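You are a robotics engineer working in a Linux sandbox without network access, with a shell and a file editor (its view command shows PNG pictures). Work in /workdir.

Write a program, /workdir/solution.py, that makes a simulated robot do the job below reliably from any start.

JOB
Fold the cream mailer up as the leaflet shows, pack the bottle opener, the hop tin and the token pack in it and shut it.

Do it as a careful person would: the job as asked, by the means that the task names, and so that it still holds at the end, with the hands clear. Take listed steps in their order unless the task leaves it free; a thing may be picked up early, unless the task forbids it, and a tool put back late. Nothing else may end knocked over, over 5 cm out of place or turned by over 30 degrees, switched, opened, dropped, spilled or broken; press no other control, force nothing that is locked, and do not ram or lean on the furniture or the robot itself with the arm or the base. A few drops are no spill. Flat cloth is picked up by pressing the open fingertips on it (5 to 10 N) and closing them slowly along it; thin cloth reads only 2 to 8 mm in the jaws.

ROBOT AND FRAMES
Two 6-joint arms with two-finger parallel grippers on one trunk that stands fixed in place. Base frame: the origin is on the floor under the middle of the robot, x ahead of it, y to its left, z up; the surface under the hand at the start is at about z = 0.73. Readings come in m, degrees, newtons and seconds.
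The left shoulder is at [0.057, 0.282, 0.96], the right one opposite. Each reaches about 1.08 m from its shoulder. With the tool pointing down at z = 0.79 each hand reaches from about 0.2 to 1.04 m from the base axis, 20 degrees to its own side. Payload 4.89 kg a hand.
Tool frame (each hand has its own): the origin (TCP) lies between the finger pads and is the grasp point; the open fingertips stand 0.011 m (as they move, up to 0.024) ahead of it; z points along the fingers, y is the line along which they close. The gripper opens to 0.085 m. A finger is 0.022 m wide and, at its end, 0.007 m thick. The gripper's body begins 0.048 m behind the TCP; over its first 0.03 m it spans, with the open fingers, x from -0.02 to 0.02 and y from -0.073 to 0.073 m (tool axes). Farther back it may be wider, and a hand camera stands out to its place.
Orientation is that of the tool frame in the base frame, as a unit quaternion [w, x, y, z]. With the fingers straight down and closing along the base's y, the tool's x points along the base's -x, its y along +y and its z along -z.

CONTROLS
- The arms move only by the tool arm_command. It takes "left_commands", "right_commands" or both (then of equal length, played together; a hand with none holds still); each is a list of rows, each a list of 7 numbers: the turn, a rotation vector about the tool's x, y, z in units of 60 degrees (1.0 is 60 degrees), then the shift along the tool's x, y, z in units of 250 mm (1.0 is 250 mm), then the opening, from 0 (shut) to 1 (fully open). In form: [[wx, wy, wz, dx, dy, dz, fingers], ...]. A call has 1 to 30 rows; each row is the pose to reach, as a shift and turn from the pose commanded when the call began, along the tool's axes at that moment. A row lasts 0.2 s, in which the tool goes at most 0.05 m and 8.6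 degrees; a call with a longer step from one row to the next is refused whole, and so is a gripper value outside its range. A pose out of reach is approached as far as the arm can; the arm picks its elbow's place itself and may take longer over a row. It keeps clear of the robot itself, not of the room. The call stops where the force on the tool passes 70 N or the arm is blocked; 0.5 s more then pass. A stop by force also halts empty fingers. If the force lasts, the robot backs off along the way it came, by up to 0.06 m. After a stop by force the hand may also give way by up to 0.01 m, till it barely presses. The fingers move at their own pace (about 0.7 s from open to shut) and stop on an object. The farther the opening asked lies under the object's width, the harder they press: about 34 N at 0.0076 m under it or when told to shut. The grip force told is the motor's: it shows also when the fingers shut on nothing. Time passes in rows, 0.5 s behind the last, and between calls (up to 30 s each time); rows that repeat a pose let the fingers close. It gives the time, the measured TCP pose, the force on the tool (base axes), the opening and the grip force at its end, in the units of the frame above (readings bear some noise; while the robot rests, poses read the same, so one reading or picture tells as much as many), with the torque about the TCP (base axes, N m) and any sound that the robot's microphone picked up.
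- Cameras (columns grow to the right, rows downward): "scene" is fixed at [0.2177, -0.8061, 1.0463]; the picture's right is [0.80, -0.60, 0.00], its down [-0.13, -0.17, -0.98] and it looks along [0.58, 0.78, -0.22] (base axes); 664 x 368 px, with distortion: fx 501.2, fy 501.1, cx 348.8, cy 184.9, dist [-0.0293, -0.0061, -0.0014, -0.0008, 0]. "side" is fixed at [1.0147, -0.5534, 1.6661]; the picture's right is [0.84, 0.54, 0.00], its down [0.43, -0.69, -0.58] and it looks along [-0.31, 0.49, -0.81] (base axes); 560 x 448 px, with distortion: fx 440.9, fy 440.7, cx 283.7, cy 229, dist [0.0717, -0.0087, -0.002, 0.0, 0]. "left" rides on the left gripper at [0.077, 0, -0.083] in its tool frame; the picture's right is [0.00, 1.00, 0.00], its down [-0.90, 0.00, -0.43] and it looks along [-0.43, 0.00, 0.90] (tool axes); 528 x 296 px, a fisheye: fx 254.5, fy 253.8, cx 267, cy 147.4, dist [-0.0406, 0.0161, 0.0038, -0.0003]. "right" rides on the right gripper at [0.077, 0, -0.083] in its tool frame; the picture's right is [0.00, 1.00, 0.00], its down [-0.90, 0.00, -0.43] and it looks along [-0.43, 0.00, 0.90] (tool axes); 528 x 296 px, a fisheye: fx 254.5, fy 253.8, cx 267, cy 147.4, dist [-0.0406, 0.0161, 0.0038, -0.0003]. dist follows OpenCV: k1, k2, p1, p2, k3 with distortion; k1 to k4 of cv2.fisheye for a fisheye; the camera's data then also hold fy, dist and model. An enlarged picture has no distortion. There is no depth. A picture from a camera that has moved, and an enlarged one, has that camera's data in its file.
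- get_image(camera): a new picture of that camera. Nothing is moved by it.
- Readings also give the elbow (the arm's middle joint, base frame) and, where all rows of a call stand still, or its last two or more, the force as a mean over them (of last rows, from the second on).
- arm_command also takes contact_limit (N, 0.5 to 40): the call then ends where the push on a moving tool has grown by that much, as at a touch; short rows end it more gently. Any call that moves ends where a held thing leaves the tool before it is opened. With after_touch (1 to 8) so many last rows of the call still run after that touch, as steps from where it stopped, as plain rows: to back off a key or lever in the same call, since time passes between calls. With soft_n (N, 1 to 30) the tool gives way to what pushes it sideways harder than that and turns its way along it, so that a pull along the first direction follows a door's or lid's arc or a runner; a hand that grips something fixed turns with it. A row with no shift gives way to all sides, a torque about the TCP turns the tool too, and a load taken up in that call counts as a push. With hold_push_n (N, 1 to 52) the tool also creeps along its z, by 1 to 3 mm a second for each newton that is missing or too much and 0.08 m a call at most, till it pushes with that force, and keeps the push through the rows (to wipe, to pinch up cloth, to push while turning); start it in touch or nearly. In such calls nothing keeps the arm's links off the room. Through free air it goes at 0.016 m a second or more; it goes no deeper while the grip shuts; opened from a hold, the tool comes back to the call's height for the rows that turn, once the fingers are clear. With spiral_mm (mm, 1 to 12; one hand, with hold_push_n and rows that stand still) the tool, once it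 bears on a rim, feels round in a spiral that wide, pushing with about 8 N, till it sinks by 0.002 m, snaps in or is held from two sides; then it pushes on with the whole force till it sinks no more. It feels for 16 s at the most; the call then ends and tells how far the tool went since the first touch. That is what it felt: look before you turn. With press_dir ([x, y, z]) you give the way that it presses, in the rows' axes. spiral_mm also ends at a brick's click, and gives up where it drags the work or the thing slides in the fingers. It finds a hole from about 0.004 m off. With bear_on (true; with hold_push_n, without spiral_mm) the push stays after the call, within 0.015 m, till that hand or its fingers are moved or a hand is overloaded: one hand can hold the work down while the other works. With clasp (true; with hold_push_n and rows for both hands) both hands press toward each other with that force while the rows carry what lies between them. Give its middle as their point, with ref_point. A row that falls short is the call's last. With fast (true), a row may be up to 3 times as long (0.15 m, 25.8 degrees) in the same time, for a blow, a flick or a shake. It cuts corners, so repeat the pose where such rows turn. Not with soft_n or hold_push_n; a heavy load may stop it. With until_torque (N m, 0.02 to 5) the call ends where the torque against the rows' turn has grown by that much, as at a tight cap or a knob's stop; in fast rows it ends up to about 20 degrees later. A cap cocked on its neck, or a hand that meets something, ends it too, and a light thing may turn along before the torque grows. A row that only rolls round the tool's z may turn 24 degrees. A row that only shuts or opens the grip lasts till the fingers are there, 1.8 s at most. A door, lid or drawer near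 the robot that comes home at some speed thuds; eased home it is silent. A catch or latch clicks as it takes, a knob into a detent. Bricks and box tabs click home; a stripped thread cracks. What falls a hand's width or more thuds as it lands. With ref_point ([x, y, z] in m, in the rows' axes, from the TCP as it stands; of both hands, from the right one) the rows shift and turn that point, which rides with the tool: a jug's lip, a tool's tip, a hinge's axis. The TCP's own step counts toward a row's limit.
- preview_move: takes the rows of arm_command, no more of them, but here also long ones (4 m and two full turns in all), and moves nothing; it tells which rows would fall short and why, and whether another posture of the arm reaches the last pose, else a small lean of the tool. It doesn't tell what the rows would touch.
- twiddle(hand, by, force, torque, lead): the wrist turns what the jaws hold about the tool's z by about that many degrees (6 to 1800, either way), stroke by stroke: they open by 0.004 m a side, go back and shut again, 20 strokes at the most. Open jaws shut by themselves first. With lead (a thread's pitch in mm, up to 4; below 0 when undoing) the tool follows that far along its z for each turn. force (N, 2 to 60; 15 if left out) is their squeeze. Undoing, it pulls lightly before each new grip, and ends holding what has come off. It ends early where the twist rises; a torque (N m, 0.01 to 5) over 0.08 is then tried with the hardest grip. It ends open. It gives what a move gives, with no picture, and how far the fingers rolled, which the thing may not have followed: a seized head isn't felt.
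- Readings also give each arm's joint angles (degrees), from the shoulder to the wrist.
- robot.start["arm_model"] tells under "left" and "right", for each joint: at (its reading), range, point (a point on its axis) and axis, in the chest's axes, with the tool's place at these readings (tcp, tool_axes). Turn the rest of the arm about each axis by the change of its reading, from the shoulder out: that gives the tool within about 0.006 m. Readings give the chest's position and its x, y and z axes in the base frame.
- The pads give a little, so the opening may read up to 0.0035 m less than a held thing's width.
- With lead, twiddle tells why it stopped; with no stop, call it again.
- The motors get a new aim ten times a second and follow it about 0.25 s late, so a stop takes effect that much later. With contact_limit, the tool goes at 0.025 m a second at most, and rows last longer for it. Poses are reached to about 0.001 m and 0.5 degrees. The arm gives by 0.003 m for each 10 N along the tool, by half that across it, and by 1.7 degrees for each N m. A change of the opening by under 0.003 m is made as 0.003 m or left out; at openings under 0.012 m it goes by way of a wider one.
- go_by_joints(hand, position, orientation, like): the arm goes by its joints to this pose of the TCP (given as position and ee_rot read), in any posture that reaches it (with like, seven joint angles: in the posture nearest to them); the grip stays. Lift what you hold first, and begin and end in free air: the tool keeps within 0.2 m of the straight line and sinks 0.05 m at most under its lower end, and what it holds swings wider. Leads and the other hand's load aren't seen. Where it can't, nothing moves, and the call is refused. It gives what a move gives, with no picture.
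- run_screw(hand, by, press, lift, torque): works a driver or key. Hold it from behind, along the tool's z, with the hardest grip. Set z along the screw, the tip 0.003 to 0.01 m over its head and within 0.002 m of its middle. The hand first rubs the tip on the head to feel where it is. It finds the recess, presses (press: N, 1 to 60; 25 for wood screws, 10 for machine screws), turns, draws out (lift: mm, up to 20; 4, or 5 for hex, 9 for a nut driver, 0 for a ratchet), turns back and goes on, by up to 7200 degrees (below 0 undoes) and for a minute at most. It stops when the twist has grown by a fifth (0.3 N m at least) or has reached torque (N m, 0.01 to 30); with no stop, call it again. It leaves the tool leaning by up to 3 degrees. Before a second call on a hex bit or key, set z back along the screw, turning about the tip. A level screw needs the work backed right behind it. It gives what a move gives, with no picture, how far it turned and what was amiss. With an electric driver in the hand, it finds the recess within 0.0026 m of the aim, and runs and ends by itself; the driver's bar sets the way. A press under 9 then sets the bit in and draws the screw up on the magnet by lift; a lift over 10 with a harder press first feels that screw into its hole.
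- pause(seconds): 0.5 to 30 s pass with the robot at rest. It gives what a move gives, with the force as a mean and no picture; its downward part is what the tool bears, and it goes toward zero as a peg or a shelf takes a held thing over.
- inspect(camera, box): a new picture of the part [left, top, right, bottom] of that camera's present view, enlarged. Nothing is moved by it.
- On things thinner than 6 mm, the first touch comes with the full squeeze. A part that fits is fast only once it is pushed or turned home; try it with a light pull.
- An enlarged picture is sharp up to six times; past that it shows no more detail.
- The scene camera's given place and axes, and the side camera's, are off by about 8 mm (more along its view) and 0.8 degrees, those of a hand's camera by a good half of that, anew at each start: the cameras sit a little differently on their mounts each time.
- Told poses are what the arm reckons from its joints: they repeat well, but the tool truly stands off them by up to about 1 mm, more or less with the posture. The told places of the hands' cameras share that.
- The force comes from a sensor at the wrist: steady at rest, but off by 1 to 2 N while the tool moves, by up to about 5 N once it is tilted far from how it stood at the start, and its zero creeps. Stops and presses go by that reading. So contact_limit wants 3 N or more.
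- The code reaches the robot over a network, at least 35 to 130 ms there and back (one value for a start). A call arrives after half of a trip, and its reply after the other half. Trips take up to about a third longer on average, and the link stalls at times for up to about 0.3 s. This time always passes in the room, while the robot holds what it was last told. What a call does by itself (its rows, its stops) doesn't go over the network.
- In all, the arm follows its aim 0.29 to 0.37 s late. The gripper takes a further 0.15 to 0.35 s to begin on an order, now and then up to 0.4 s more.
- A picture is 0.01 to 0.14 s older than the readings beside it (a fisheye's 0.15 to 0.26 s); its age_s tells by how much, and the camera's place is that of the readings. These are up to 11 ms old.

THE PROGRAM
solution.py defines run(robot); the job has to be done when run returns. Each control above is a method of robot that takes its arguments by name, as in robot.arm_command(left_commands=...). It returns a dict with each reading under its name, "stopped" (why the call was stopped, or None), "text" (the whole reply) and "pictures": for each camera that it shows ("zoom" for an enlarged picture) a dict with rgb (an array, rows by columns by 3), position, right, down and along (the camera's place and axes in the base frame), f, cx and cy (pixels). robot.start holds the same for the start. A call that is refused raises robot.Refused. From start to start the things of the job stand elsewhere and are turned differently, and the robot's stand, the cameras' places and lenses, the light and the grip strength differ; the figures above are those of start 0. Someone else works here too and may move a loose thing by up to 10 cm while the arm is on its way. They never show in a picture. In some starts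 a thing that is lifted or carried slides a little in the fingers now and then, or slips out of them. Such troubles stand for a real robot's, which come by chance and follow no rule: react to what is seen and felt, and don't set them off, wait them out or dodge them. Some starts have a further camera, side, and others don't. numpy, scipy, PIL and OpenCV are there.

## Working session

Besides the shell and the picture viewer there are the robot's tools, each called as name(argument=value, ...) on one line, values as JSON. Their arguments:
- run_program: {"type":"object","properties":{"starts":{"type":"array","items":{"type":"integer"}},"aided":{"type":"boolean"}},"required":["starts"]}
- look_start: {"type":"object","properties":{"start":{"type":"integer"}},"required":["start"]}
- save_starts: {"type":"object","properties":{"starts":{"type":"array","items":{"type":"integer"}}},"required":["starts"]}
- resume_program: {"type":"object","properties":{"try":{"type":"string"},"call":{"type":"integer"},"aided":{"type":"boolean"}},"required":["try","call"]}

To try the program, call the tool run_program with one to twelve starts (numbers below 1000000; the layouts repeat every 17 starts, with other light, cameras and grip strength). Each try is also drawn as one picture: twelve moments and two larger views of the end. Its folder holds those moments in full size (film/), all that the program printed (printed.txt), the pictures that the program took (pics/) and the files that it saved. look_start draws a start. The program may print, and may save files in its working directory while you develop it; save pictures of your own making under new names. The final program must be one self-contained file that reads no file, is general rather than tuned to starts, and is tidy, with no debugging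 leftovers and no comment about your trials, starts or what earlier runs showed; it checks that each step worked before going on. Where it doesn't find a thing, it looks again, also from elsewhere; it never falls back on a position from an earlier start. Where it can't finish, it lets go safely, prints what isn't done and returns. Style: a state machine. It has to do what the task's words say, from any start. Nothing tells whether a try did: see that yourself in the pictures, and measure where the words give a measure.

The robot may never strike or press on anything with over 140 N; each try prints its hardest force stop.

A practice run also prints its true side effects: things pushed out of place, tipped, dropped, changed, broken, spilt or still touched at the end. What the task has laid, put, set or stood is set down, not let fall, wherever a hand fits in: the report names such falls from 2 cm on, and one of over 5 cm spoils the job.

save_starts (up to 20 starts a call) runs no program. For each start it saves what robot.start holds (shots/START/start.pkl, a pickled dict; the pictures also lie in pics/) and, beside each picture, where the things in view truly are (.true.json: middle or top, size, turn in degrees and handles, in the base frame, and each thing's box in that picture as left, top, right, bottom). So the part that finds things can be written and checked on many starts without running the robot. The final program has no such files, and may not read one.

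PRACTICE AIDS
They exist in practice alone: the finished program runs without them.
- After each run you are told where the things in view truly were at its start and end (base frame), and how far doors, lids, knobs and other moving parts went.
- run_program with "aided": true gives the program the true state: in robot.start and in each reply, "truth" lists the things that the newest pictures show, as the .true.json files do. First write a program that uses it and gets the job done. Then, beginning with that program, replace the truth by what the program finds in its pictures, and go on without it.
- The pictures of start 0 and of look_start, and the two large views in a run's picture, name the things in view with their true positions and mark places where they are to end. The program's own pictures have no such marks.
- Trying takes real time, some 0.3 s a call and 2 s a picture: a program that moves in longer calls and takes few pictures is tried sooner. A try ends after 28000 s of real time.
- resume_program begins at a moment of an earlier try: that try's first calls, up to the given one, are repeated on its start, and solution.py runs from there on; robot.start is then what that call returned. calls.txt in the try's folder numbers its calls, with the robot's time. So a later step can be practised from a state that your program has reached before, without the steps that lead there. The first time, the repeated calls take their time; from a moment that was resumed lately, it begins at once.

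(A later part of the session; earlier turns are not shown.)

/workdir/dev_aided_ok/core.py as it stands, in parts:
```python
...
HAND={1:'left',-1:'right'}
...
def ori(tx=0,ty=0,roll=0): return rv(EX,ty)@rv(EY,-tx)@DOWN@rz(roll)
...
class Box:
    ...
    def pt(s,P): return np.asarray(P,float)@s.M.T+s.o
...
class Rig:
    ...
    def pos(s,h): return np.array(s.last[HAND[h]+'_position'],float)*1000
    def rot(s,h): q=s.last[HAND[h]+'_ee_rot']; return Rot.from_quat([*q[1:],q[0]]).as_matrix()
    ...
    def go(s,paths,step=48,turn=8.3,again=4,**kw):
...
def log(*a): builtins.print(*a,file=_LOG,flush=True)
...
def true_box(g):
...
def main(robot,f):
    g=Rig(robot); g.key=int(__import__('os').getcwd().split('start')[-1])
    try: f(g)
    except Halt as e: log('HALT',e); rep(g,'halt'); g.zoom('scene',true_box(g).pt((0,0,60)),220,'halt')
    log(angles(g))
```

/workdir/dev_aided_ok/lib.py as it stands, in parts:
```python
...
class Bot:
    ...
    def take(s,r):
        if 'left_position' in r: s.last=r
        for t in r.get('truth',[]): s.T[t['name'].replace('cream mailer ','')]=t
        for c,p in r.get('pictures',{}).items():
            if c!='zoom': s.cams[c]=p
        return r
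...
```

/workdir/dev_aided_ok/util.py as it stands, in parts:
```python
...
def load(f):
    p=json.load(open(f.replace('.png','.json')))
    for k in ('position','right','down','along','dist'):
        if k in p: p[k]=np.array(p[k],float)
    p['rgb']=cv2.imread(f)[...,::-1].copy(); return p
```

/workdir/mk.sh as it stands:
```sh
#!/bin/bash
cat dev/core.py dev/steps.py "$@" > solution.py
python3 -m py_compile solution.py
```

View /workdir/m.png

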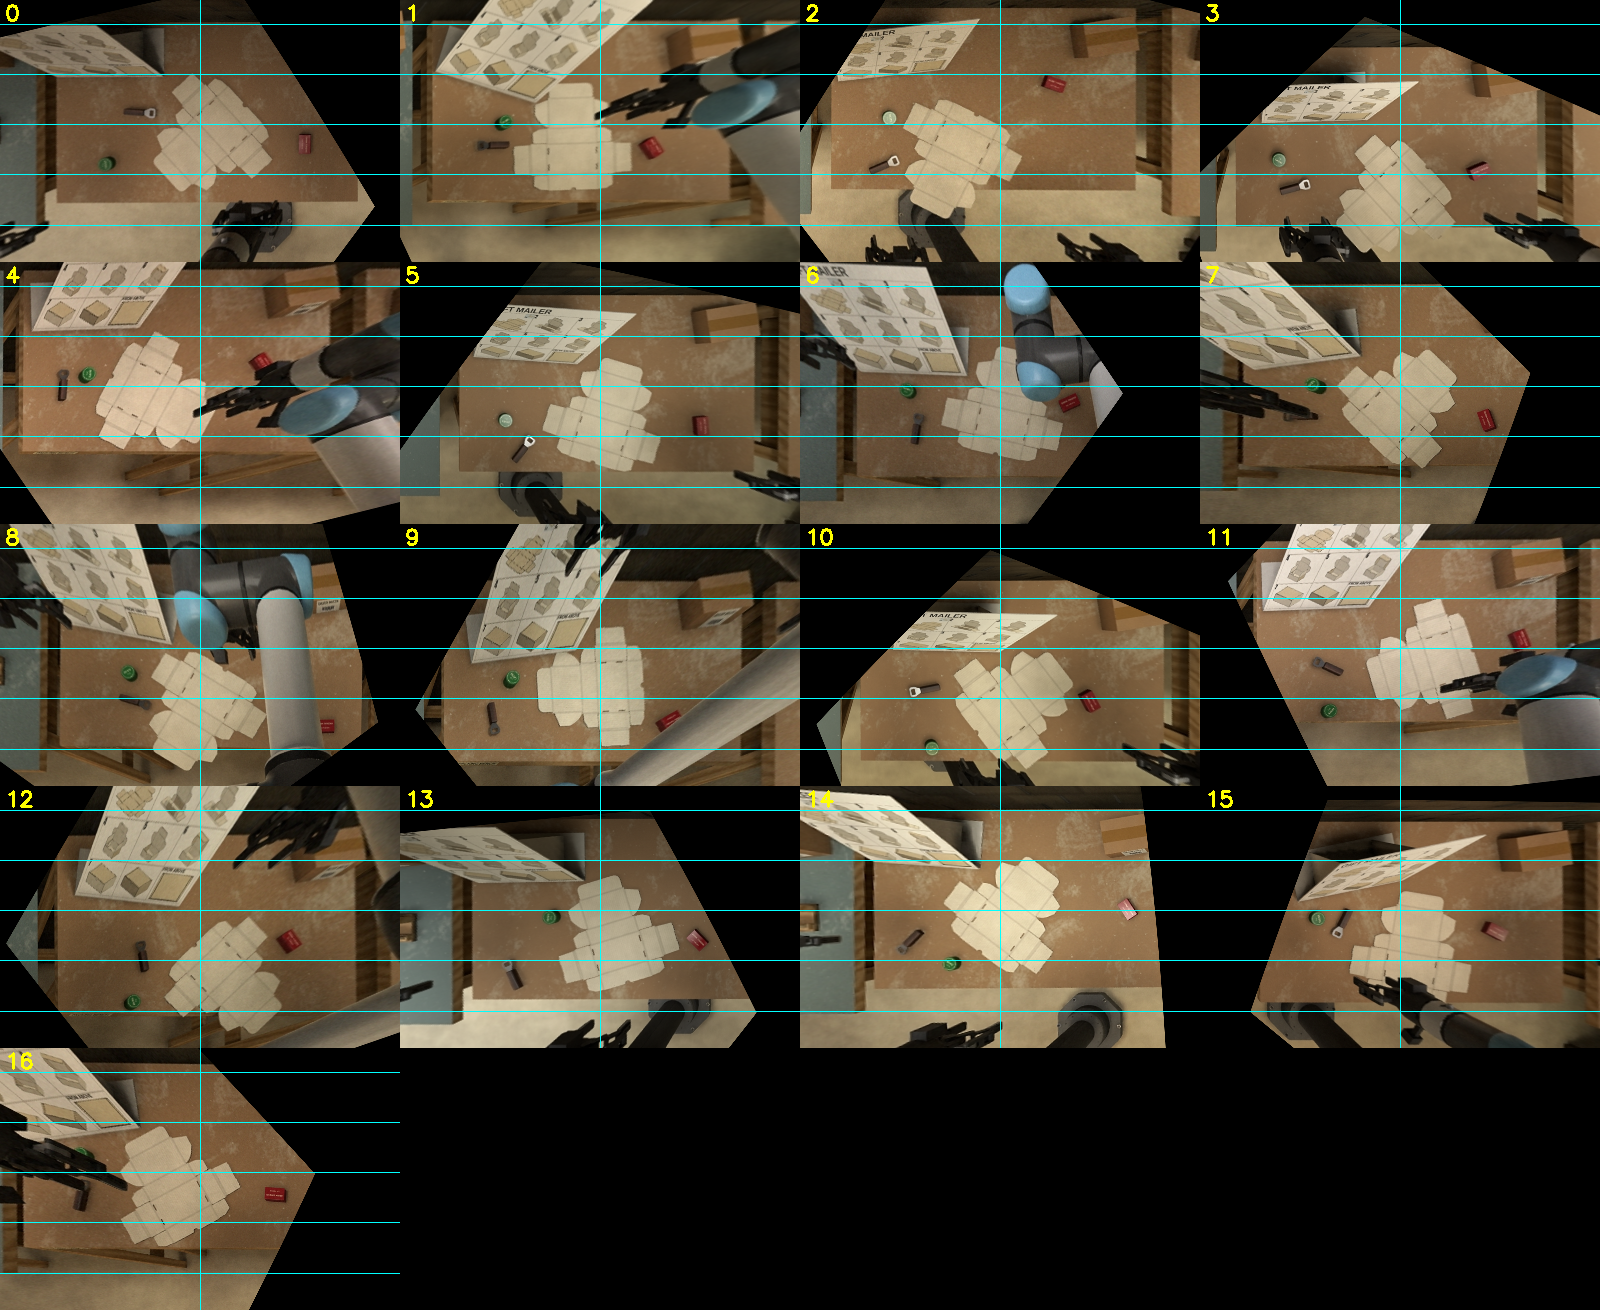

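```bash
cd /workdir && cat > dev/e24.py <<'E'
import pickle
def job(g):
    out={'truth':g.r.start['truth'],'start':g.r.start['pictures']}
    def both(tag):
        out[tag]={}
        for h in HAND:
            r=g.take(g.r.get_image(camera=HAND[h])); out[tag][HAND[h]]=r['pictures'][HAND[h]]; out[tag][HAND[h]+'_tool']=(g.pos(h),g.rot(h))
    out['start_tool']={h:(g.pos(h),g.rot(h)) for h in HAND}
    g.go({h:[(np.array([470,260.*h,1150]),DOWN,0)]*2 for h in HAND}); both('survey')
    b=true_box(g); c=b.pt((55,0,0))
    g.go({h:[(np.array([min(c[0],720),c[1]+170*h,1050]),ori(0,-12*h,80*h),0)]*2 for h in HAND}); both('sides')
    g.go({h:[(np.array([min(c[0],720)-70,c[1]+170*h,1020]),ori(0,0,-15*h),0)]*2 for h in HAND}); both('front')
    out['T']=g.T; pickle.dump(out,open('data.pkl','wb')); log(b)
def run(robot): main(robot,job)
E
./mk.sh dev/e24.py
```

```text
(no output)
```

run_program(starts=[0,2,3,4,8,9,10,12], aided=true)

```text
start 0: the program ran to its end; ended at 9 s after 9 calls; force stops 0; side effects: none; picture: runs/028_start0/film.png
truly, at the start (base frame, m): cream mailer middle [0.806, -0.091, 0.731], turned 43.0 degrees; bottle opener middle [0.862, 0.229, 0.739], turned -94.0 degrees; cream mailer inside top [0.803, -0.088, 0.733], turned 43.0 degrees; hop tin middle [0.66, 0.359, 0.739], turned -175.0 degrees; token pack middle [0.735, -0.421, 0.739], turned 179.0 degrees; cream mailer left inner wall middle [0.656, -0.229, 0.731], turned to 0.0 degrees (shut 90.0, open 0.0); cream mailer tuck flap middle [0.622, 0.109, 0.731], turned to -0.0 degrees (shut 90.0, open 0.0); cream mailer left wall top middle [0.681, -0.206, 0.731], turned to 0.0 degrees (shut 90.0, open 0.0); cream mailer left front ear middle [0.774, -0.245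, 0.731], turned to -0.0 degrees (shut 90.0, open 0.0); cream mailer left outer wall middle [0.707, -0.183, 0.731], turned to 0.0 degrees (shut 90.0, open 0.0); cream mailer right lid wing middle [0.766, 0.123, 0.731], turned to 0.0 degrees (shut 90.0, open 0.0); cream mailer lid middle [0.681, 0.045, 0.731], turned to -0.0 degrees (shut 90.0, open 0.0); cream mailer left back ear middle [0.65, -0.11, 0.731], turned to 0.0 degrees (shut 90.0, open 0.0); cream mailer front wall middle [0.869, -0.16, 0.731], turned to 0.0 degrees (shut 90.0, open 0.0); cream mailer left lid wing middle [0.596, -0.033, 0.731], turned to 0.0 degrees (shut 90.0, open 0.0); cream mailer right back ear middle [0.838, 0.062, 0.731], turned to 0.0 degrees (shut 90.0, open 0.0)
truly, at the end (base frame, m): cream mailer middle [0.806, -0.091, 0.731], turned 43.0 degrees; bottle opener middle [0.862, 0.229, 0.739], turned -94.0 degrees; cream mailer inside top [0.803, -0.088, 0.733], turned 43.0 degrees; hop tin middle [0.66, 0.359, 0.739], turned -175.0 degrees; token pack middle [0.735, -0.421, 0.739], turned 179.0 degrees; cream mailer left inner wall middle [0.656, -0.229, 0.731], turned to 0.0 degrees (shut 90.0, open 0.0); cream mailer tuck flap middle [0.622, 0.109, 0.731], turned to -0.0 degrees (shut 90.0, open 0.0); cream mailer left wall top middle [0.681, -0.206, 0.731], turned to 0.0 degrees (shut 90.0, open 0.0); cream mailer left outer wall middle [0.707, -0.183, 0.731], turned to 0.0 degrees (shut 90.0, open 0.0); cream mailer lid middle [0.681, 0.045, 0.731], turned to -0.0 degrees (shut 90.0, open 0.0); cream mailer left back ear middle [0.65, -0.11, 0.731], turned to 0.0 degrees (shut 90.0, open 0.0); cream mailer right lid wing middle [0.766, 0.123, 0.731], turned to 0.0 degrees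 (shut 90.0, open 0.0); cream mailer left front ear middle [0.774, -0.245, 0.731], turned to -0.0 degrees (shut 90.0, open 0.0); cream mailer left lid wing middle [0.596, -0.033, 0.731], turned to 0.0 degrees (shut 90.0, open 0.0); cream mailer back wall middle [0.743, -0.023, 0.731], turned to -0.0 degrees (shut 90.0, open 0.0); cream mailer right back ear middle [0.838, 0.062, 0.731], turned to 0.0 degrees (shut 90.0, open 0.0)
truly, parts that move: cream mailer left inner wall turns from 90 (shut) to 0 (open) degrees: 0 at the start, 0 to 0 on the way, 0 at the end; cream mailer tuck flap turns from 90 (shut) to 0 (open) degrees: -0 at the start, -0 to -0 on the way, -0 at the end; cream mailer left wall top turns from 90 (shut) to 0 (open) degrees: 0 at the start, 0 to 0 on the way, 0 at the end; cream mailer left front ear turns from 90 (shut) to 0 (open) degrees: -0 at the start, -0 to -0 on the way, -0 at the end; cream mailer left outer wall turns from 90 (shut) to 0 (open) degrees: 0 at the start, 0 to 0 on the way, 0 at the end; cream mailer right lid wing turns from 90 (shut) to 0 (open) degrees: 0 at the start, 0 to 0 on the way, 0 at the end; cream mailer lid turns from 90 (shut) to 0 (open) degrees: -0 at the start, -0 to -0 on the way, -0 at the end; cream mailer left back ear turns from 90 (shut) to 0 (open) degrees: 0 at the start, 0 to 0 on the way, 0 at the end

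start 2: the program ran to its end; ended at 9 s after 9 calls; force stops 0; side effects: none; picture: runs/028_start2/film.png
truly, at the start (base frame, m): cream mailer middle [0.74, 0.153, 0.731], turned 64.0 degrees; bottle opener middle [0.649, 0.463, 0.739], turned -67.0 degrees; cream mailer inside top [0.736, 0.155, 0.733], turned 64.0 degrees; hop tin middle [0.837, 0.443, 0.739], turned -170.0 degrees; token pack middle [0.97, -0.198, 0.739], turned -109.0 degrees; cream mailer left inner wall middle [0.649, -0.029, 0.731], turned to 0.0 degrees (shut 90.0, open 0.0); cream mailer left wall top middle [0.664, 0.001, 0.731], turned to 0.0 degrees (shut 90.0, open 0.0); cream mailer left back ear middle [0.601, 0.08, 0.731], turned to 0.0 degrees (shut 90.0, open 0.0); cream mailer left outer wall middle [0.68, 0.033, 0.731], turned to 0.0 degrees (shut 90.0, open 0.0); cream mailer left lid wing middle [0.523, 0.133, 0.731], turned to 0.0 degrees (shut 90.0, open 0.0); cream mailer left front ear middle [0.765, -0.002, 0.731], turned to -0.0 degrees (shut 90.0, open 0.0); cream mailer right lid wing middle [0.626, 0.339, 0.731], turned to 0.0 degrees (shut 90.0, open 0.0); cream mailer back wall middle [0.657, 0.195, 0.731], turned to -0.0 degrees (shut 90.0, open 0.0); cream mailer lid middle [0.575, 0.236, 0.731], turned to -0.0 degrees (shut 90.0, open 0.0); cream mailer right back ear middle [0.715, 0.308, 0.731], turned to 0.0 degrees (shut 90.0, open 0.0); cream mailer tuck flap middle [0.496, 0.275, 0.731], turned to -0.0 degrees (shut 90.0, open 0.0)
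truly, at the end (base frame, m): cream mailer middle [0.74, 0.153, 0.731], turned 64.0 degrees; bottle opener middle [0.649, 0.463, 0.739], turned -67.0 degrees; cream mailer inside top [0.736, 0.155, 0.733], turned 64.0 degrees; hop tin middle [0.837, 0.443, 0.739], turned -170.0 degrees; token pack middle [0.97, -0.198, 0.739], turned -109.0 degrees; cream mailer right lid wing middle [0.626, 0.339, 0.731], turned to 0.0 degrees (shut 90.0, open 0.0); cream mailer left wall top middle [0.664, 0.001, 0.731], turned to 0.0 degrees (shut 90.0, open 0.0); cream mailer left inner wall middle [0.649, -0.029, 0.731], turned to 0.0 degrees (shut 90.0, open 0.0); cream mailer left outer wall middle [0.68, 0.033, 0.731], turned to 0.0 degrees (shut 90.0, open 0.0); cream mailer left back ear middle [0.601, 0.08, 0.731], turned to 0.0 degrees (shut 90.0, open 0.0); cream mailer right back ear middle [0.715, 0.308, 0.731], turned to 0.0 degrees (shut 90.0, open 0.0); cream mailer lid middle [0.575, 0.236, 0.731], turned to -0.0 degrees (shut 90.0, open 0.0); cream mailer left front ear middle [0.765, -0.002, 0.731], turned to -0.0 degrees (shut 90.0, open 0.0); cream mailer tuck flap middle [0.496, 0.275, 0.731], turned to -0.0 degrees (shut 90.0, open 0.0); cream mailer back wall middle [0.657, 0.195, 0.731], turned to -0.0 degrees (shut 90.0, open 0.0); cream mailer left lid wing middle [0.523, 0.133, 0.731], turned to 0.0 degrees (shut 90.0, open 0.0)
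truly, parts that move: cream mailer left inner wall turns from 90 (shut) to 0 (open) degrees: 0 at the start, 0 to 0 on the way, 0 at the end; cream mailer left wall top turns from 90 (shut) to 0 (open) degrees: 0 at the start, 0 to 0 on the way, 0 at the end; cream mailer left back ear turns from 90 (shut) to 0 (open) degrees: 0 at the start, 0 to 0 on the way, 0 at the end; cream mailer left outer wall turns from 90 (shut) to 0 (open) degrees: 0 at the start, 0 to 0 on the way, 0 at the end; cream mailer left lid wing turns from 90 (shut) to 0 (open) degrees: 0 at the start, 0 to 0 on the way, 0 at the end; cream mailer left front ear turns from 90 (shut) to 0 (open) degrees: -0 at the start, -0 to -0 on the way, -0 at the end; cream mailer right lid wing turns from 90 (shut) to 0 (open) degrees: 0 at the start, 0 to 0 on the way, 0 at the end; cream mailer back wall turns from 90 (shut) to 0 (open) degrees: -0 at the start, -0 to -0 on the way, -0 at the end

start 3: the program ran to its end; ended at 9 s after 9 calls; force stops 0; side effects: none; picture: runs/028_start3/film.png
truly, at the start (base frame, m): cream mailer middle [0.56, -0.003, 0.731], turned 42.0 degrees; bottle opener middle [0.562, 0.434, 0.739], turned -75.0 degrees; cream mailer inside top [0.557, 0.0, 0.733], turned 42.0 degrees; hop tin middle [0.674, 0.498, 0.739], turned 59.0 degrees; token pack middle [0.629, -0.288, 0.739], turned -67.0 degrees; cream mailer front wall middle [0.623, -0.071, 0.731], turned to 0.0 degrees (shut 90.0, open 0.0); cream mailer left front ear middle [0.528, -0.156, 0.731], turned to -0.0 degrees (shut 90.0, open 0.0); cream mailer left outer wall middle [0.46, -0.094, 0.731], turned to 0.0 degrees (shut 90.0, open 0.0); cream mailer right front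 ear middle [0.716, 0.016, 0.731], turned to -0.0 degrees (shut 90.0, open 0.0); cream mailer left wall top middle [0.435, -0.117, 0.731], turned to 0.0 degrees (shut 90.0, open 0.0); cream mailer back wall middle [0.497, 0.066, 0.731], turned to -0.0 degrees (shut 90.0, open 0.0); cream mailer right outer wall middle [0.66, 0.088, 0.731], turned to 0.0 degrees (shut 90.0, open 0.0); cream mailer left inner wall middle [0.409, -0.14, 0.731], turned to 0.0 degrees (shut 90.0, open 0.0); cream mailer left back ear middle [0.404, -0.021, 0.731], turned to 0.0 degrees (shut 90.0, open 0.0); cream mailer right wall top middle [0.686, 0.112, 0.731], turned to 0.0 degrees (shut 90.0, open 0.0); cream mailer right back ear middle [0.592, 0.151, 0.731], turned to 0.0 degrees (shut 90.0, open 0.0)
truly, at the end (base frame, m): cream mailer middle [0.56, -0.003, 0.731], turned 42.0 degrees; bottle opener middle [0.562, 0.434, 0.739], turned -75.0 degrees; cream mailer inside top [0.557, 0.0, 0.733], turned 42.0 degrees; hop tin middle [0.674, 0.498, 0.739], turned 59.0 degrees; token pack middle [0.629, -0.288, 0.739], turned -67.0 degrees; cream mailer left wall top middle [0.435, -0.117, 0.731], turned to 0.0 degrees (shut 90.0, open 0.0); cream mailer left outer wall middle [0.46, -0.094, 0.731], turned to 0.0 degrees (shut 90.0, open 0.0); cream mailer left inner wall middle [0.409, -0.14, 0.731], turned to 0.0 degrees (shut 90.0, open 0.0); cream mailer right lid wing middle [0.52, 0.212, 0.731], turned to 0.0 degrees (shut 90.0, open 0.0); cream mailer lid middle [0.436, 0.134, 0.731], turned to -0.0 degrees (shut 90.0, open 0.0); cream mailer tuck flap middle [0.377, 0.198, 0.731], turned to -0.0 degrees (shut 90.0, open 0.0); cream mailer left front ear middle [0.528,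 -0.156, 0.731], turned to -0.0 degrees (shut 90.0, open 0.0); cream mailer left back ear middle [0.404, -0.021, 0.731], turned to 0.0 degrees (shut 90.0, open 0.0); cream mailer back wall middle [0.497, 0.066, 0.731], turned to -0.0 degrees (shut 90.0, open 0.0); cream mailer right back ear middle [0.592, 0.151, 0.731], turned to 0.0 degrees (shut 90.0, open 0.0); cream mailer front wall middle [0.623, -0.071, 0.731], turned to 0.0 degrees (shut 90.0, open 0.0)
truly, parts that move: cream mailer front wall turns from 90 (shut) to 0 (open) degrees: 0 at the start, 0 to 0 on the way, 0 at the end; cream mailer left front ear turns from 90 (shut) to 0 (open) degrees: -0 at the start, -0 to -0 on the way, -0 at the end; cream mailer left outer wall turns from 90 (shut) to 0 (open) degrees: 0 at the start, 0 to 0 on the way, 0 at the end; cream mailer right front ear turns from 90 (shut) to 0 (open) degrees: -0 at the start, -0 to -0 on the way, -0 at the end; cream mailer left wall top turns from 90 (shut) to 0 (open) degrees: 0 at the start, 0 to 0 on the way, 0 at the end; cream mailer back wall turns from 90 (shut) to 0 (open) degrees: -0 at the start, -0 to -0 on the way, -0 at the end; cream mailer right outer wall turns from 90 (shut) to 0 (open) degrees: 0 at the start, 0 to 0 on the way, 0 at the end; cream mailer left inner wall turns from 90 (shut) to 0 (open) degrees: 0 at the start, 0 to 0 on the way, 0 at the end

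start 4: the program ran to its end; ended at 9 s after 9 calls; force stops 0; side effects: none; picture: runs/028_start4/film.png
truly, at the start (base frame, m): cream mailer middle [0.79, 0.267, 0.731], turned 152.0 degrees; bottle opener middle [0.807, 0.57, 0.739], turned -4.0 degrees; cream mailer inside top [0.788, 0.263, 0.733], turned 152.0 degrees; hop tin middle [0.845, 0.477, 0.739], turned 173.0 degrees; token pack middle [0.887, -0.203, 0.739], turned 37.0 degrees; cream mailer tuck flap middle [0.664, 0.025, 0.731], turned to -0.0 degrees (shut 90.0, open 0.0); cream mailer right lid wing middle [0.601, 0.156, 0.731], turned to 0.0 degrees (shut 90.0, open 0.0); cream mailer lid middle [0.704, 0.103, 0.731], turned to -0.0 degrees (shut 90.0, open 0.0); cream mailer right inner wall middle [0.609, 0.361, 0.731], turned to 0.0 degrees (shut 90.0, open 0.0); cream mailer right wall top middle [0.639, 0.345, 0.731], turned to 0.0 degrees (shut 90.0, open 0.0); cream mailer right outer wall middle [0.67, 0.329, 0.731], turned to 0.0 degrees (shut 90.0, open 0.0); cream mailer left lid wing middle [0.806, 0.049, 0.731], turned to 0.0 degrees (shut 90.0, open 0.0); cream mailer right back ear middle [0.634, 0.244, 0.731], turned to 0.0 degrees (shut 90.0, open 0.0); cream mailer back wall middle [0.746, 0.184, 0.731], turned to -0.0 degrees (shut 90.0, open 0.0); cream mailer right front ear middle [0.719, 0.407, 0.731], turned to -0.0 degrees (shut 90.0, open 0.0); cream mailer left back ear middle [0.86, 0.126, 0.731], turned to 0.0 degrees (shut 90.0, open 0.0)
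truly, at the end (base frame, m): cream mailer middle [0.79, 0.267, 0.731], turned 152.0 degrees; bottle opener middle [0.807, 0.57, 0.739], turned -4.0 degrees; cream mailer inside top [0.788, 0.263, 0.733], turned 152.0 degrees; hop tin middle [0.845, 0.477, 0.739], turned 173.0 degrees; token pack middle [0.887, -0.203, 0.739], turned 37.0 degrees; cream mailer tuck flap middle [0.664, 0.025, 0.731], turned to -0.0 degrees (shut 90.0, open 0.0); cream mailer right wall top middle [0.639, 0.345, 0.731], turned to 0.0 degrees (shut 90.0, open 0.0); cream mailer right inner wall middle [0.609, 0.361, 0.731], turned to 0.0 degrees (shut 90.0, open 0.0); cream mailer right outer wall middle [0.67, 0.329, 0.731], turned to 0.0 degrees (shut 90.0, open 0.0); cream mailer lid middle [0.704, 0.103, 0.731], turned to -0.0 degrees (shut 90.0, open 0.0); cream mailer right front ear middle [0.719, 0.407, 0.731], turned to -0.0 degrees (shut 90.0, open 0.0); cream mailer right lid wing middle [0.601, 0.156, 0.731], turned to 0.0 degrees (shut 90.0, open 0.0); cream mailer right back ear middle [0.634, 0.244, 0.731], turned to 0.0 degrees (shut 90.0, open 0.0); cream mailer left lid wing middle [0.806, 0.049, 0.731], turned to 0.0 degrees (shut 90.0, open 0.0); cream mailer back wall middle [0.746, 0.184, 0.731], turned to -0.0 degrees (shut 90.0, open 0.0); cream mailer front wall middle [0.832, 0.349, 0.731], turned to 0.0 degrees (shut 90.0, open 0.0)
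truly, parts that move: cream mailer tuck flap turns from 90 (shut) to 0 (open) degrees: -0 at the start, -0 to -0 on the way, -0 at the end; cream mailer right lid wing turns from 90 (shut) to 0 (open) degrees: 0 at the start, 0 to 0 on the way, 0 at the end; cream mailer lid turns from 90 (shut) to 0 (open) degrees: -0 at the start, -0 to -0 on the way, -0 at the end; cream mailer right inner wall turns from 90 (shut) to 0 (open) degrees: 0 at the start, 0 to 0 on the way, 0 at the end; cream mailer right wall top turns from 90 (shut) to 0 (open) degrees: 0 at the start, 0 to 0 on the way, 0 at the end; cream mailer right outer wall turns from 90 (shut) to 0 (open) degrees: 0 at the start, 0 to 0 on the way, 0 at the end; cream mailer left lid wing turns from 90 (shut) to 0 (open) degrees: 0 at the start, 0 to 0 on the way, 0 at the end; cream mailer right back ear turns from 90 (shut) to 0 (open) degrees: 0 at the start, 0 to 0 on the way, 0 at the end

start 8: the program ran to its end; ended at 9 s after 9 calls; force stops 0; side effects: none; picture: runs/028_start8/film.png
truly, at the start (base frame, m): cream mailer middle [0.601, -0.026, 0.731], turned 60.0 degrees; bottle opener middle [0.572, 0.263, 0.739], turned -106.0 degrees; cream mailer inside top [0.597, -0.024, 0.733], turned 60.0 degrees; hop tin middle [0.681, 0.285, 0.739], turned -61.0 degrees; token pack middle [0.482, -0.484, 0.739], turned -88.0 degrees; cream mailer left inner wall middle [0.497, -0.202, 0.731], turned to 0.0 degrees (shut 90.0, open 0.0); cream mailer left wall top middle [0.515, -0.172, 0.731], turned to 0.0 degrees (shut 90.0, open 0.0); cream mailer left outer wall middle [0.532, -0.142, 0.731], turned to 0.0 degrees (shut 90.0, open 0.0); cream mailer left front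 ear middle [0.615, -0.182, 0.731], turned to -0.0 degrees (shut 90.0, open 0.0); cream mailer right lid wing middle [0.499, 0.168, 0.731], turned to 0.0 degrees (shut 90.0, open 0.0); cream mailer right back ear middle [0.586, 0.131, 0.731], turned to 0.0 degrees (shut 90.0, open 0.0); cream mailer left back ear middle [0.457, -0.089, 0.731], turned to 0.0 degrees (shut 90.0, open 0.0); cream mailer right inner wall middle [0.704, 0.15, 0.731], turned to 0.0 degrees (shut 90.0, open 0.0); cream mailer right wall top middle [0.687, 0.121, 0.731], turned to 0.0 degrees (shut 90.0, open 0.0); cream mailer right outer wall middle [0.669, 0.091, 0.731], turned to 0.0 degrees (shut 90.0, open 0.0); cream mailer front wall middle [0.681, -0.073, 0.731], turned to 0.0 degrees (shut 90.0, open 0.0)
truly, at the end (base frame, m): cream mailer middle [0.601, -0.026, 0.731], turned 60.0 degrees; bottle opener middle [0.572, 0.263, 0.739], turned -106.0 degrees; cream mailer inside top [0.597, -0.024, 0.733], turned 60.0 degrees; hop tin middle [0.681, 0.285, 0.739], turned -61.0 degrees; token pack middle [0.482, -0.484, 0.739], turned -88.0 degrees; cream mailer right lid wing middle [0.499, 0.168, 0.731], turned to 0.0 degrees (shut 90.0, open 0.0); cream mailer left wall top middle [0.515, -0.172, 0.731], turned to 0.0 degrees (shut 90.0, open 0.0); cream mailer left inner wall middle [0.497, -0.202, 0.731], turned to 0.0 degrees (shut 90.0, open 0.0); cream mailer left outer wall middle [0.532, -0.142, 0.731], turned to 0.0 degrees (shut 90.0, open 0.0); cream mailer left back ear middle [0.457, -0.089, 0.731], turned to 0.0 degrees (shut 90.0, open 0.0); cream mailer right back ear middle [0.586, 0.131, 0.731], turned to 0.0 degrees (shut 90.0, open 0.0); cream mailer lid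 middle [0.442, 0.068, 0.731], turned to -0.0 degrees (shut 90.0, open 0.0); cream mailer tuck flap middle [0.366, 0.112, 0.731], turned to -0.0 degrees (shut 90.0, open 0.0); cream mailer left front ear middle [0.615, -0.182, 0.731], turned to -0.0 degrees (shut 90.0, open 0.0); cream mailer back wall middle [0.52, 0.022, 0.731], turned to -0.0 degrees (shut 90.0, open 0.0); cream mailer left lid wing middle [0.382, -0.031, 0.731], turned to 0.0 degrees (shut 90.0, open 0.0)
truly, parts that move: cream mailer left inner wall turns from 90 (shut) to 0 (open) degrees: 0 at the start, 0 to 0 on the way, 0 at the end; cream mailer left wall top turns from 90 (shut) to 0 (open) degrees: 0 at the start, 0 to 0 on the way, 0 at the end; cream mailer left outer wall turns from 90 (shut) to 0 (open) degrees: 0 at the start, 0 to 0 on the way, 0 at the end; cream mailer left front ear turns from 90 (shut) to 0 (open) degrees: -0 at the start, -0 to -0 on the way, -0 at the end; cream mailer right lid wing turns from 90 (shut) to 0 (open) degrees: 0 at the start, 0 to 0 on the way, 0 at the end; cream mailer right back ear turns from 90 (shut) to 0 (open) degrees: 0 at the start, 0 to 0 on the way, 0 at the end; cream mailer left back ear turns from 90 (shut) to 0 (open) degrees: 0 at the start, 0 to 0 on the way, 0 at the end; cream mailer right inner wall turns from 90 (shut) to 0 (open) degrees: 0 at the start, 0 to 0 on the way, 0 at the end

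start 9: the program ran to its end; ended at 9 s after 9 calls; force stops 0; side effects: none; picture: runs/028_start9/film.png
truly, at the start (base frame, m): cream mailer middle [0.646, -0.054, 0.731], turned 3.0 degrees; bottle opener middle [0.512, 0.429, 0.739], turned -170.0 degrees; cream mailer inside top [0.646, -0.05, 0.733], turned 3.0 degrees; hop tin middle [0.666, 0.356, 0.739], turned -137.0 degrees; token pack middle [0.504, -0.274, 0.739], turned 120.0 degrees; leaflet middle [0.857, 0.316, 0.863], turned -83.0 degrees; cream mailer left front ear middle [0.524, -0.153, 0.731], turned to -0.0 degrees (shut 90.0, open 0.0); cream mailer tuck flap middle [0.631, 0.217, 0.731], turned to -0.0 degrees (shut 90.0, open 0.0); cream mailer front wall middle [0.651, -0.147, 0.731], turned to 0.0 degrees (shut 90.0, open 0.0); cream mailer left outer wall middle [0.511, -0.062, 0.731], turned to 0.0 degrees (shut 90.0, open 0.0); cream mailer left wall top middle [0.476, -0.064, 0.731], turned to 0.0 degrees (shut 90.0, open 0.0); cream mailer left inner wall middle [0.442, -0.066, 0.731], turned to 0.0 degrees (shut 90.0, open 0.0); cream mailer right lid wing middle [0.751, 0.137, 0.731], turned to 0.0 degrees (shut 90.0, open 0.0); cream mailer lid middle [0.636, 0.13, 0.731], turned to -0.0 degrees (shut 90.0, open 0.0); cream mailer left back ear middle [0.514, 0.03, 0.731], turned to 0.0 degrees (shut 90.0, open 0.0); cream mailer left lid wing middle [0.52, 0.124, 0.731], turned to 0.0 degrees (shut 90.0, open 0.0)
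truly, at the end (base frame, m): cream mailer middle [0.646, -0.054, 0.731], turned 3.0 degrees; bottle opener middle [0.512, 0.429, 0.739], turned -170.0 degrees; cream mailer inside top [0.646, -0.05, 0.733], turned 3.0 degrees; hop tin middle [0.666, 0.356, 0.739], turned -137.0 degrees; token pack middle [0.504, -0.274, 0.739], turned 120.0 degrees; cream mailer left front ear middle [0.524, -0.153, 0.731], turned to -0.0 degrees (shut 90.0, open 0.0); cream mailer left lid wing middle [0.52, 0.124, 0.731], turned to 0.0 degrees (shut 90.0, open 0.0); cream mailer tuck flap middle [0.631, 0.217, 0.731], turned to -0.0 degrees (shut 90.0, open 0.0); cream mailer lid middle [0.636, 0.13, 0.731], turned to -0.0 degrees (shut 90.0, open 0.0); cream mailer front wall middle [0.651, -0.147, 0.731], turned to 0.0 degrees (shut 90.0, open 0.0); cream mailer left outer wall middle [0.511, -0.062, 0.731], turned to 0.0 degrees (shut 90.0, open 0.0); cream mailer left wall top middle [0.476, -0.064, 0.731], turned to 0.0 degrees (shut 90.0, open 0.0); cream mailer back wall middle [0.641, 0.039, 0.731], turned to -0.0 degrees (shut 90.0, open 0.0); cream mailer left back ear middle [0.514, 0.03, 0.731], turned to 0.0 degrees (shut 90.0, open 0.0); cream mailer left inner wall middle [0.442, -0.066, 0.731], turned to 0.0 degrees (shut 90.0, open 0.0); cream mailer right lid wing middle [0.751, 0.137, 0.731], turned to 0.0 degrees (shut 90.0, open 0.0)
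truly, parts that move: cream mailer left front ear turns from 90 (shut) to 0 (open) degrees: -0 at the start, -0 to -0 on the way, -0 at the end; cream mailer tuck flap turns from 90 (shut) to 0 (open) degrees: -0 at the start, -0 to -0 on the way, -0 at the end; cream mailer front wall turns from 90 (shut) to 0 (open) degrees: 0 at the start, 0 to 0 on the way, 0 at the end; cream mailer left outer wall turns from 90 (shut) to 0 (open) degrees: 0 at the start, 0 to 0 on the way, 0 at the end; cream mailer left wall top turns from 90 (shut) to 0 (open) degrees: 0 at the start, 0 to 0 on the way, 0 at the end; cream mailer left inner wall turns from 90 (shut) to 0 (open) degrees: 0 at the start, 0 to 0 on the way, 0 at the end; cream mailer right lid wing turns from 90 (shut) to 0 (open) degrees: 0 at the start, 0 to 0 on the way, 0 at the end; cream mailer lid turns from 90 (shut) to 0 (open) degrees: -0 at the start, -0 to -0 on the way, -0 at the end

start 10: the program ran to its end; ended at 9 s after 9 calls; force stops 0; side effects: none; picture: runs/028_start10/film.png
truly, at the start (base frame, m): cream mailer middle [0.541, 0.013, 0.731], turned -143.0 degrees; bottle opener middle [0.64, 0.315, 0.739], turned 101.0 degrees; cream mailer inside top [0.544, 0.01, 0.733], turned -143.0 degrees; hop tin middle [0.412, 0.289, 0.739], turned 101.0 degrees; token pack middle [0.595, -0.328, 0.739], turned 28.0 degrees; cream mailer lid middle [0.653, -0.134, 0.731], turned to -0.0 degrees (shut 90.0, open 0.0); cream mailer right lid wing middle [0.562, -0.205, 0.731], turned to 0.0 degrees (shut 90.0, open 0.0); cream mailer back wall middle [0.598, -0.061, 0.731], turned to -0.0 degrees (shut 90.0, open 0.0); cream mailer tuck flap middle [0.706,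 -0.204, 0.731], turned to -0.0 degrees (shut 90.0, open 0.0); cream mailer left front ear middle [0.587, 0.163, 0.731], turned to -0.0 degrees (shut 90.0, open 0.0); cream mailer right back ear middle [0.496, -0.137, 0.731], turned to 0.0 degrees (shut 90.0, open 0.0); cream mailer left lid wing middle [0.746, -0.065, 0.731], turned to 0.0 degrees (shut 90.0, open 0.0); cream mailer left wall top middle [0.677, 0.116, 0.731], turned to 0.0 degrees (shut 90.0, open 0.0); cream mailer left inner wall middle [0.704, 0.137, 0.731], turned to 0.0 degrees (shut 90.0, open 0.0); cream mailer left outer wall middle [0.649, 0.095, 0.731], turned to 0.0 degrees (shut 90.0, open 0.0); cream mailer left back ear middle [0.698, 0.017, 0.731], turned to 0.0 degrees (shut 90.0, open 0.0)
truly, at the end (base frame, m): cream mailer middle [0.541, 0.013, 0.731], turned -143.0 degrees; bottle opener middle [0.64, 0.315, 0.739], turned 101.0 degrees; cream mailer inside top [0.544, 0.01, 0.733], turned -143.0 degrees; hop tin middle [0.412, 0.289, 0.739], turned 101.0 degrees; token pack middle [0.595, -0.328, 0.739], turned 28.0 degrees; cream mailer front wall middle [0.485, 0.087, 0.731], turned to 0.0 degrees (shut 90.0, open 0.0); cream mailer right lid wing middle [0.562, -0.205, 0.731], turned to 0.0 degrees (shut 90.0, open 0.0); cream mailer right back ear middle [0.496, -0.137, 0.731], turned to 0.0 degrees (shut 90.0, open 0.0); cream mailer left front ear middle [0.587, 0.163, 0.731], turned to -0.0 degrees (shut 90.0, open 0.0); cream mailer right wall top middle [0.406, -0.09, 0.731], turned to 0.0 degrees (shut 90.0, open 0.0); cream mailer right outer wall middle [0.434, -0.069, 0.731], turned to 0.0 degrees (shut 90.0, open 0.0); cream mailer left outer wall middle [0.649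, 0.095, 0.731], turned to 0.0 degrees (shut 90.0, open 0.0); cream mailer right inner wall middle [0.379, -0.111, 0.731], turned to 0.0 degrees (shut 90.0, open 0.0); cream mailer lid middle [0.653, -0.134, 0.731], turned to -0.0 degrees (shut 90.0, open 0.0); cream mailer back wall middle [0.598, -0.061, 0.731], turned to -0.0 degrees (shut 90.0, open 0.0); cream mailer left wall top middle [0.677, 0.116, 0.731], turned to 0.0 degrees (shut 90.0, open 0.0)
truly, parts that move: cream mailer lid turns from 90 (shut) to 0 (open) degrees: -0 at the start, -0 to -0 on the way, -0 at the end; cream mailer right lid wing turns from 90 (shut) to 0 (open) degrees: 0 at the start, 0 to 0 on the way, 0 at the end; cream mailer back wall turns from 90 (shut) to 0 (open) degrees: -0 at the start, -0 to -0 on the way, -0 at the end; cream mailer tuck flap turns from 90 (shut) to 0 (open) degrees: -0 at the start, -0 to -0 on the way, -0 at the end; cream mailer left front ear turns from 90 (shut) to 0 (open) degrees: -0 at the start, -0 to -0 on the way, -0 at the end; cream mailer right back ear turns from 90 (shut) to 0 (open) degrees: 0 at the start, 0 to 0 on the way, 0 at the end; cream mailer left lid wing turns from 90 (shut) to 0 (open) degrees: 0 at the start, 0 to 0 on the way, 0 at the end; cream mailer left wall top turns from 90 (shut) to 0 (open) degrees: 0 at the start, 0 to 0 on the way, 0 at the end

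start 12: the program ran to its end; ended at 9 s after 9 calls; force stops 0; side effects: none; picture: runs/028_start12/film.png
truly, at the start (base frame, m): cream mailer middle [0.582, -0.063, 0.731], turned 134.0 degrees; bottle opener middle [0.621, 0.235, 0.739], turned 9.0 degrees; cream mailer inside top [0.579, -0.066, 0.733], turned 134.0 degrees; hop tin middle [0.436, 0.278, 0.739], turned 13.0 degrees; token pack middle [0.678, -0.348, 0.739], turned -145.0 degrees; cream mailer left lid wing middle [0.527, -0.274, 0.731], turned to 0.0 degrees (shut 90.0, open 0.0); cream mailer left back ear middle [0.603, -0.219, 0.731], turned to 0.0 degrees (shut 90.0, open 0.0); cream mailer lid middle [0.448, -0.19, 0.731], turned to -0.0 degrees (shut 90.0, open 0.0); cream mailer back wall middle [0.515, -0.127, 0.731], turned to -0.0 degrees (shut 90.0, open 0.0); cream mailer left outer wall middle [0.675, -0.161, 0.731], turned to 0.0 degrees (shut 90.0, open 0.0); cream mailer left wall top middle [0.699, -0.186, 0.731], turned to 0.0 degrees (shut 90.0, open 0.0); cream mailer tuck flap middle [0.385, -0.25, 0.731], turned to -0.0 degrees (shut 90.0, open 0.0); cream mailer right front ear middle [0.561, 0.092, 0.731], turned to -0.0 degrees (shut 90.0, open 0.0); cream mailer left inner wall middle [0.723, -0.211, 0.731], turned to 0.0 degrees (shut 90.0, open 0.0); cream mailer front wall middle [0.649, 0.001, 0.731], turned to 0.0 degrees (shut 90.0, open 0.0); cream mailer right lid wing middle [0.368, -0.107, 0.731], turned to 0.0 degrees (shut 90.0, open 0.0)
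truly, at the end (base frame, m): cream mailer middle [0.582, -0.063, 0.731], turned 134.0 degrees; bottle opener middle [0.621, 0.235, 0.739], turned 9.0 degrees; cream mailer inside top [0.579, -0.066, 0.733], turned 134.0 degrees; hop tin middle [0.436, 0.278, 0.739], turned 13.0 degrees; token pack middle [0.678, -0.348, 0.739], turned -145.0 degrees; cream mailer right wall top middle [0.465, 0.06, 0.731], turned to 0.0 degrees (shut 90.0, open 0.0); cream mailer right inner wall middle [0.442, 0.085, 0.731], turned to 0.0 degrees (shut 90.0, open 0.0); cream mailer right outer wall middle [0.489, 0.035, 0.731], turned to 0.0 degrees (shut 90.0, open 0.0); cream mailer left lid wing middle [0.527, -0.274, 0.731], turned to 0.0 degrees (shut 90.0, open 0.0); cream mailer lid middle [0.448, -0.19, 0.731], turned to -0.0 degrees (shut 90.0, open 0.0); cream mailer tuck flap middle [0.385, -0.25, 0.731], turned to -0.0 degrees (shut 90.0, open 0.0); cream mailer right front ear middle [0.561, 0.092, 0.731], turned to -0.0 degrees (shut 90.0, open 0.0); cream mailer right back ear middle [0.428, -0.034, 0.731], turned to 0.0 degrees (shut 90.0, open 0.0); cream mailer left back ear middle [0.603, -0.219, 0.731], turned to 0.0 degrees (shut 90.0, open 0.0); cream mailer back wall middle [0.515, -0.127, 0.731], turned to -0.0 degrees (shut 90.0, open 0.0); cream mailer front wall middle [0.649, 0.001, 0.731], turned to 0.0 degrees (shut 90.0, open 0.0)
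truly, parts that move: cream mailer left lid wing turns from 90 (shut) to 0 (open) degrees: 0 at the start, 0 to 0 on the way, 0 at the end; cream mailer left back ear turns from 90 (shut) to 0 (open) degrees: 0 at the start, 0 to 0 on the way, 0 at the end; cream mailer lid turns from 90 (shut) to 0 (open) degrees: -0 at the start, -0 to -0 on the way, -0 at the end; cream mailer back wall turns from 90 (shut) to 0 (open) degrees: -0 at the start, -0 to -0 on the way, -0 at the end; cream mailer left outer wall turns from 90 (shut) to 0 (open) degrees: 0 at the start, 0 to 0 on the way, 0 at the end; cream mailer left wall top turns from 90 (shut) to 0 (open) degrees: 0 at the start, 0 to 0 on the way, 0 at the end; cream mailer tuck flap turns from 90 (shut) to 0 (open) degrees: -0 at the start, -0 to -0 on the way, -0 at the end; cream mailer right front ear turns from 90 (shut) to 0 (open) degrees: -0 at the start, -0 to -0 on the way, -0 at the end
```

```bash
cd /workdir; cat runs/028_*/log.txt | grep -v "^{"; ls runs/028_start0
```

```text
Box(806.0,-91.0,133.0)
Box(541.0,13.0,-53.0)
Box(582.0,-63.0,-136.0)
Box(740.0,153.0,154.0)
Box(560.0,-3.0,132.0)
Box(790.0,267.0,-118.0)
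Box(601.0,-26.0,150.0)
Box(646.0,-54.0,93.0)
calls.txt
data.pkl
film
film.png
log.txt
pics
printed.txt
solution.py
```

```bash
cd /workdir
python3 - <<'E'
import pickle,numpy as np,cv2
rows=[]
for s in(3,4,9,12):
    d=pickle.load(open(f'/workdir/runs/028_start{s}/data.pkl','rb'))
    rows.append(np.hstack([d[t][c]['rgb'] for t,c in(('survey','left'),('sides','left'),('front','right'))]))
cv2.imwrite('/workdir/m.png',np.vstack(rows)[...,::-1])
E
```

```text
(no output)
```

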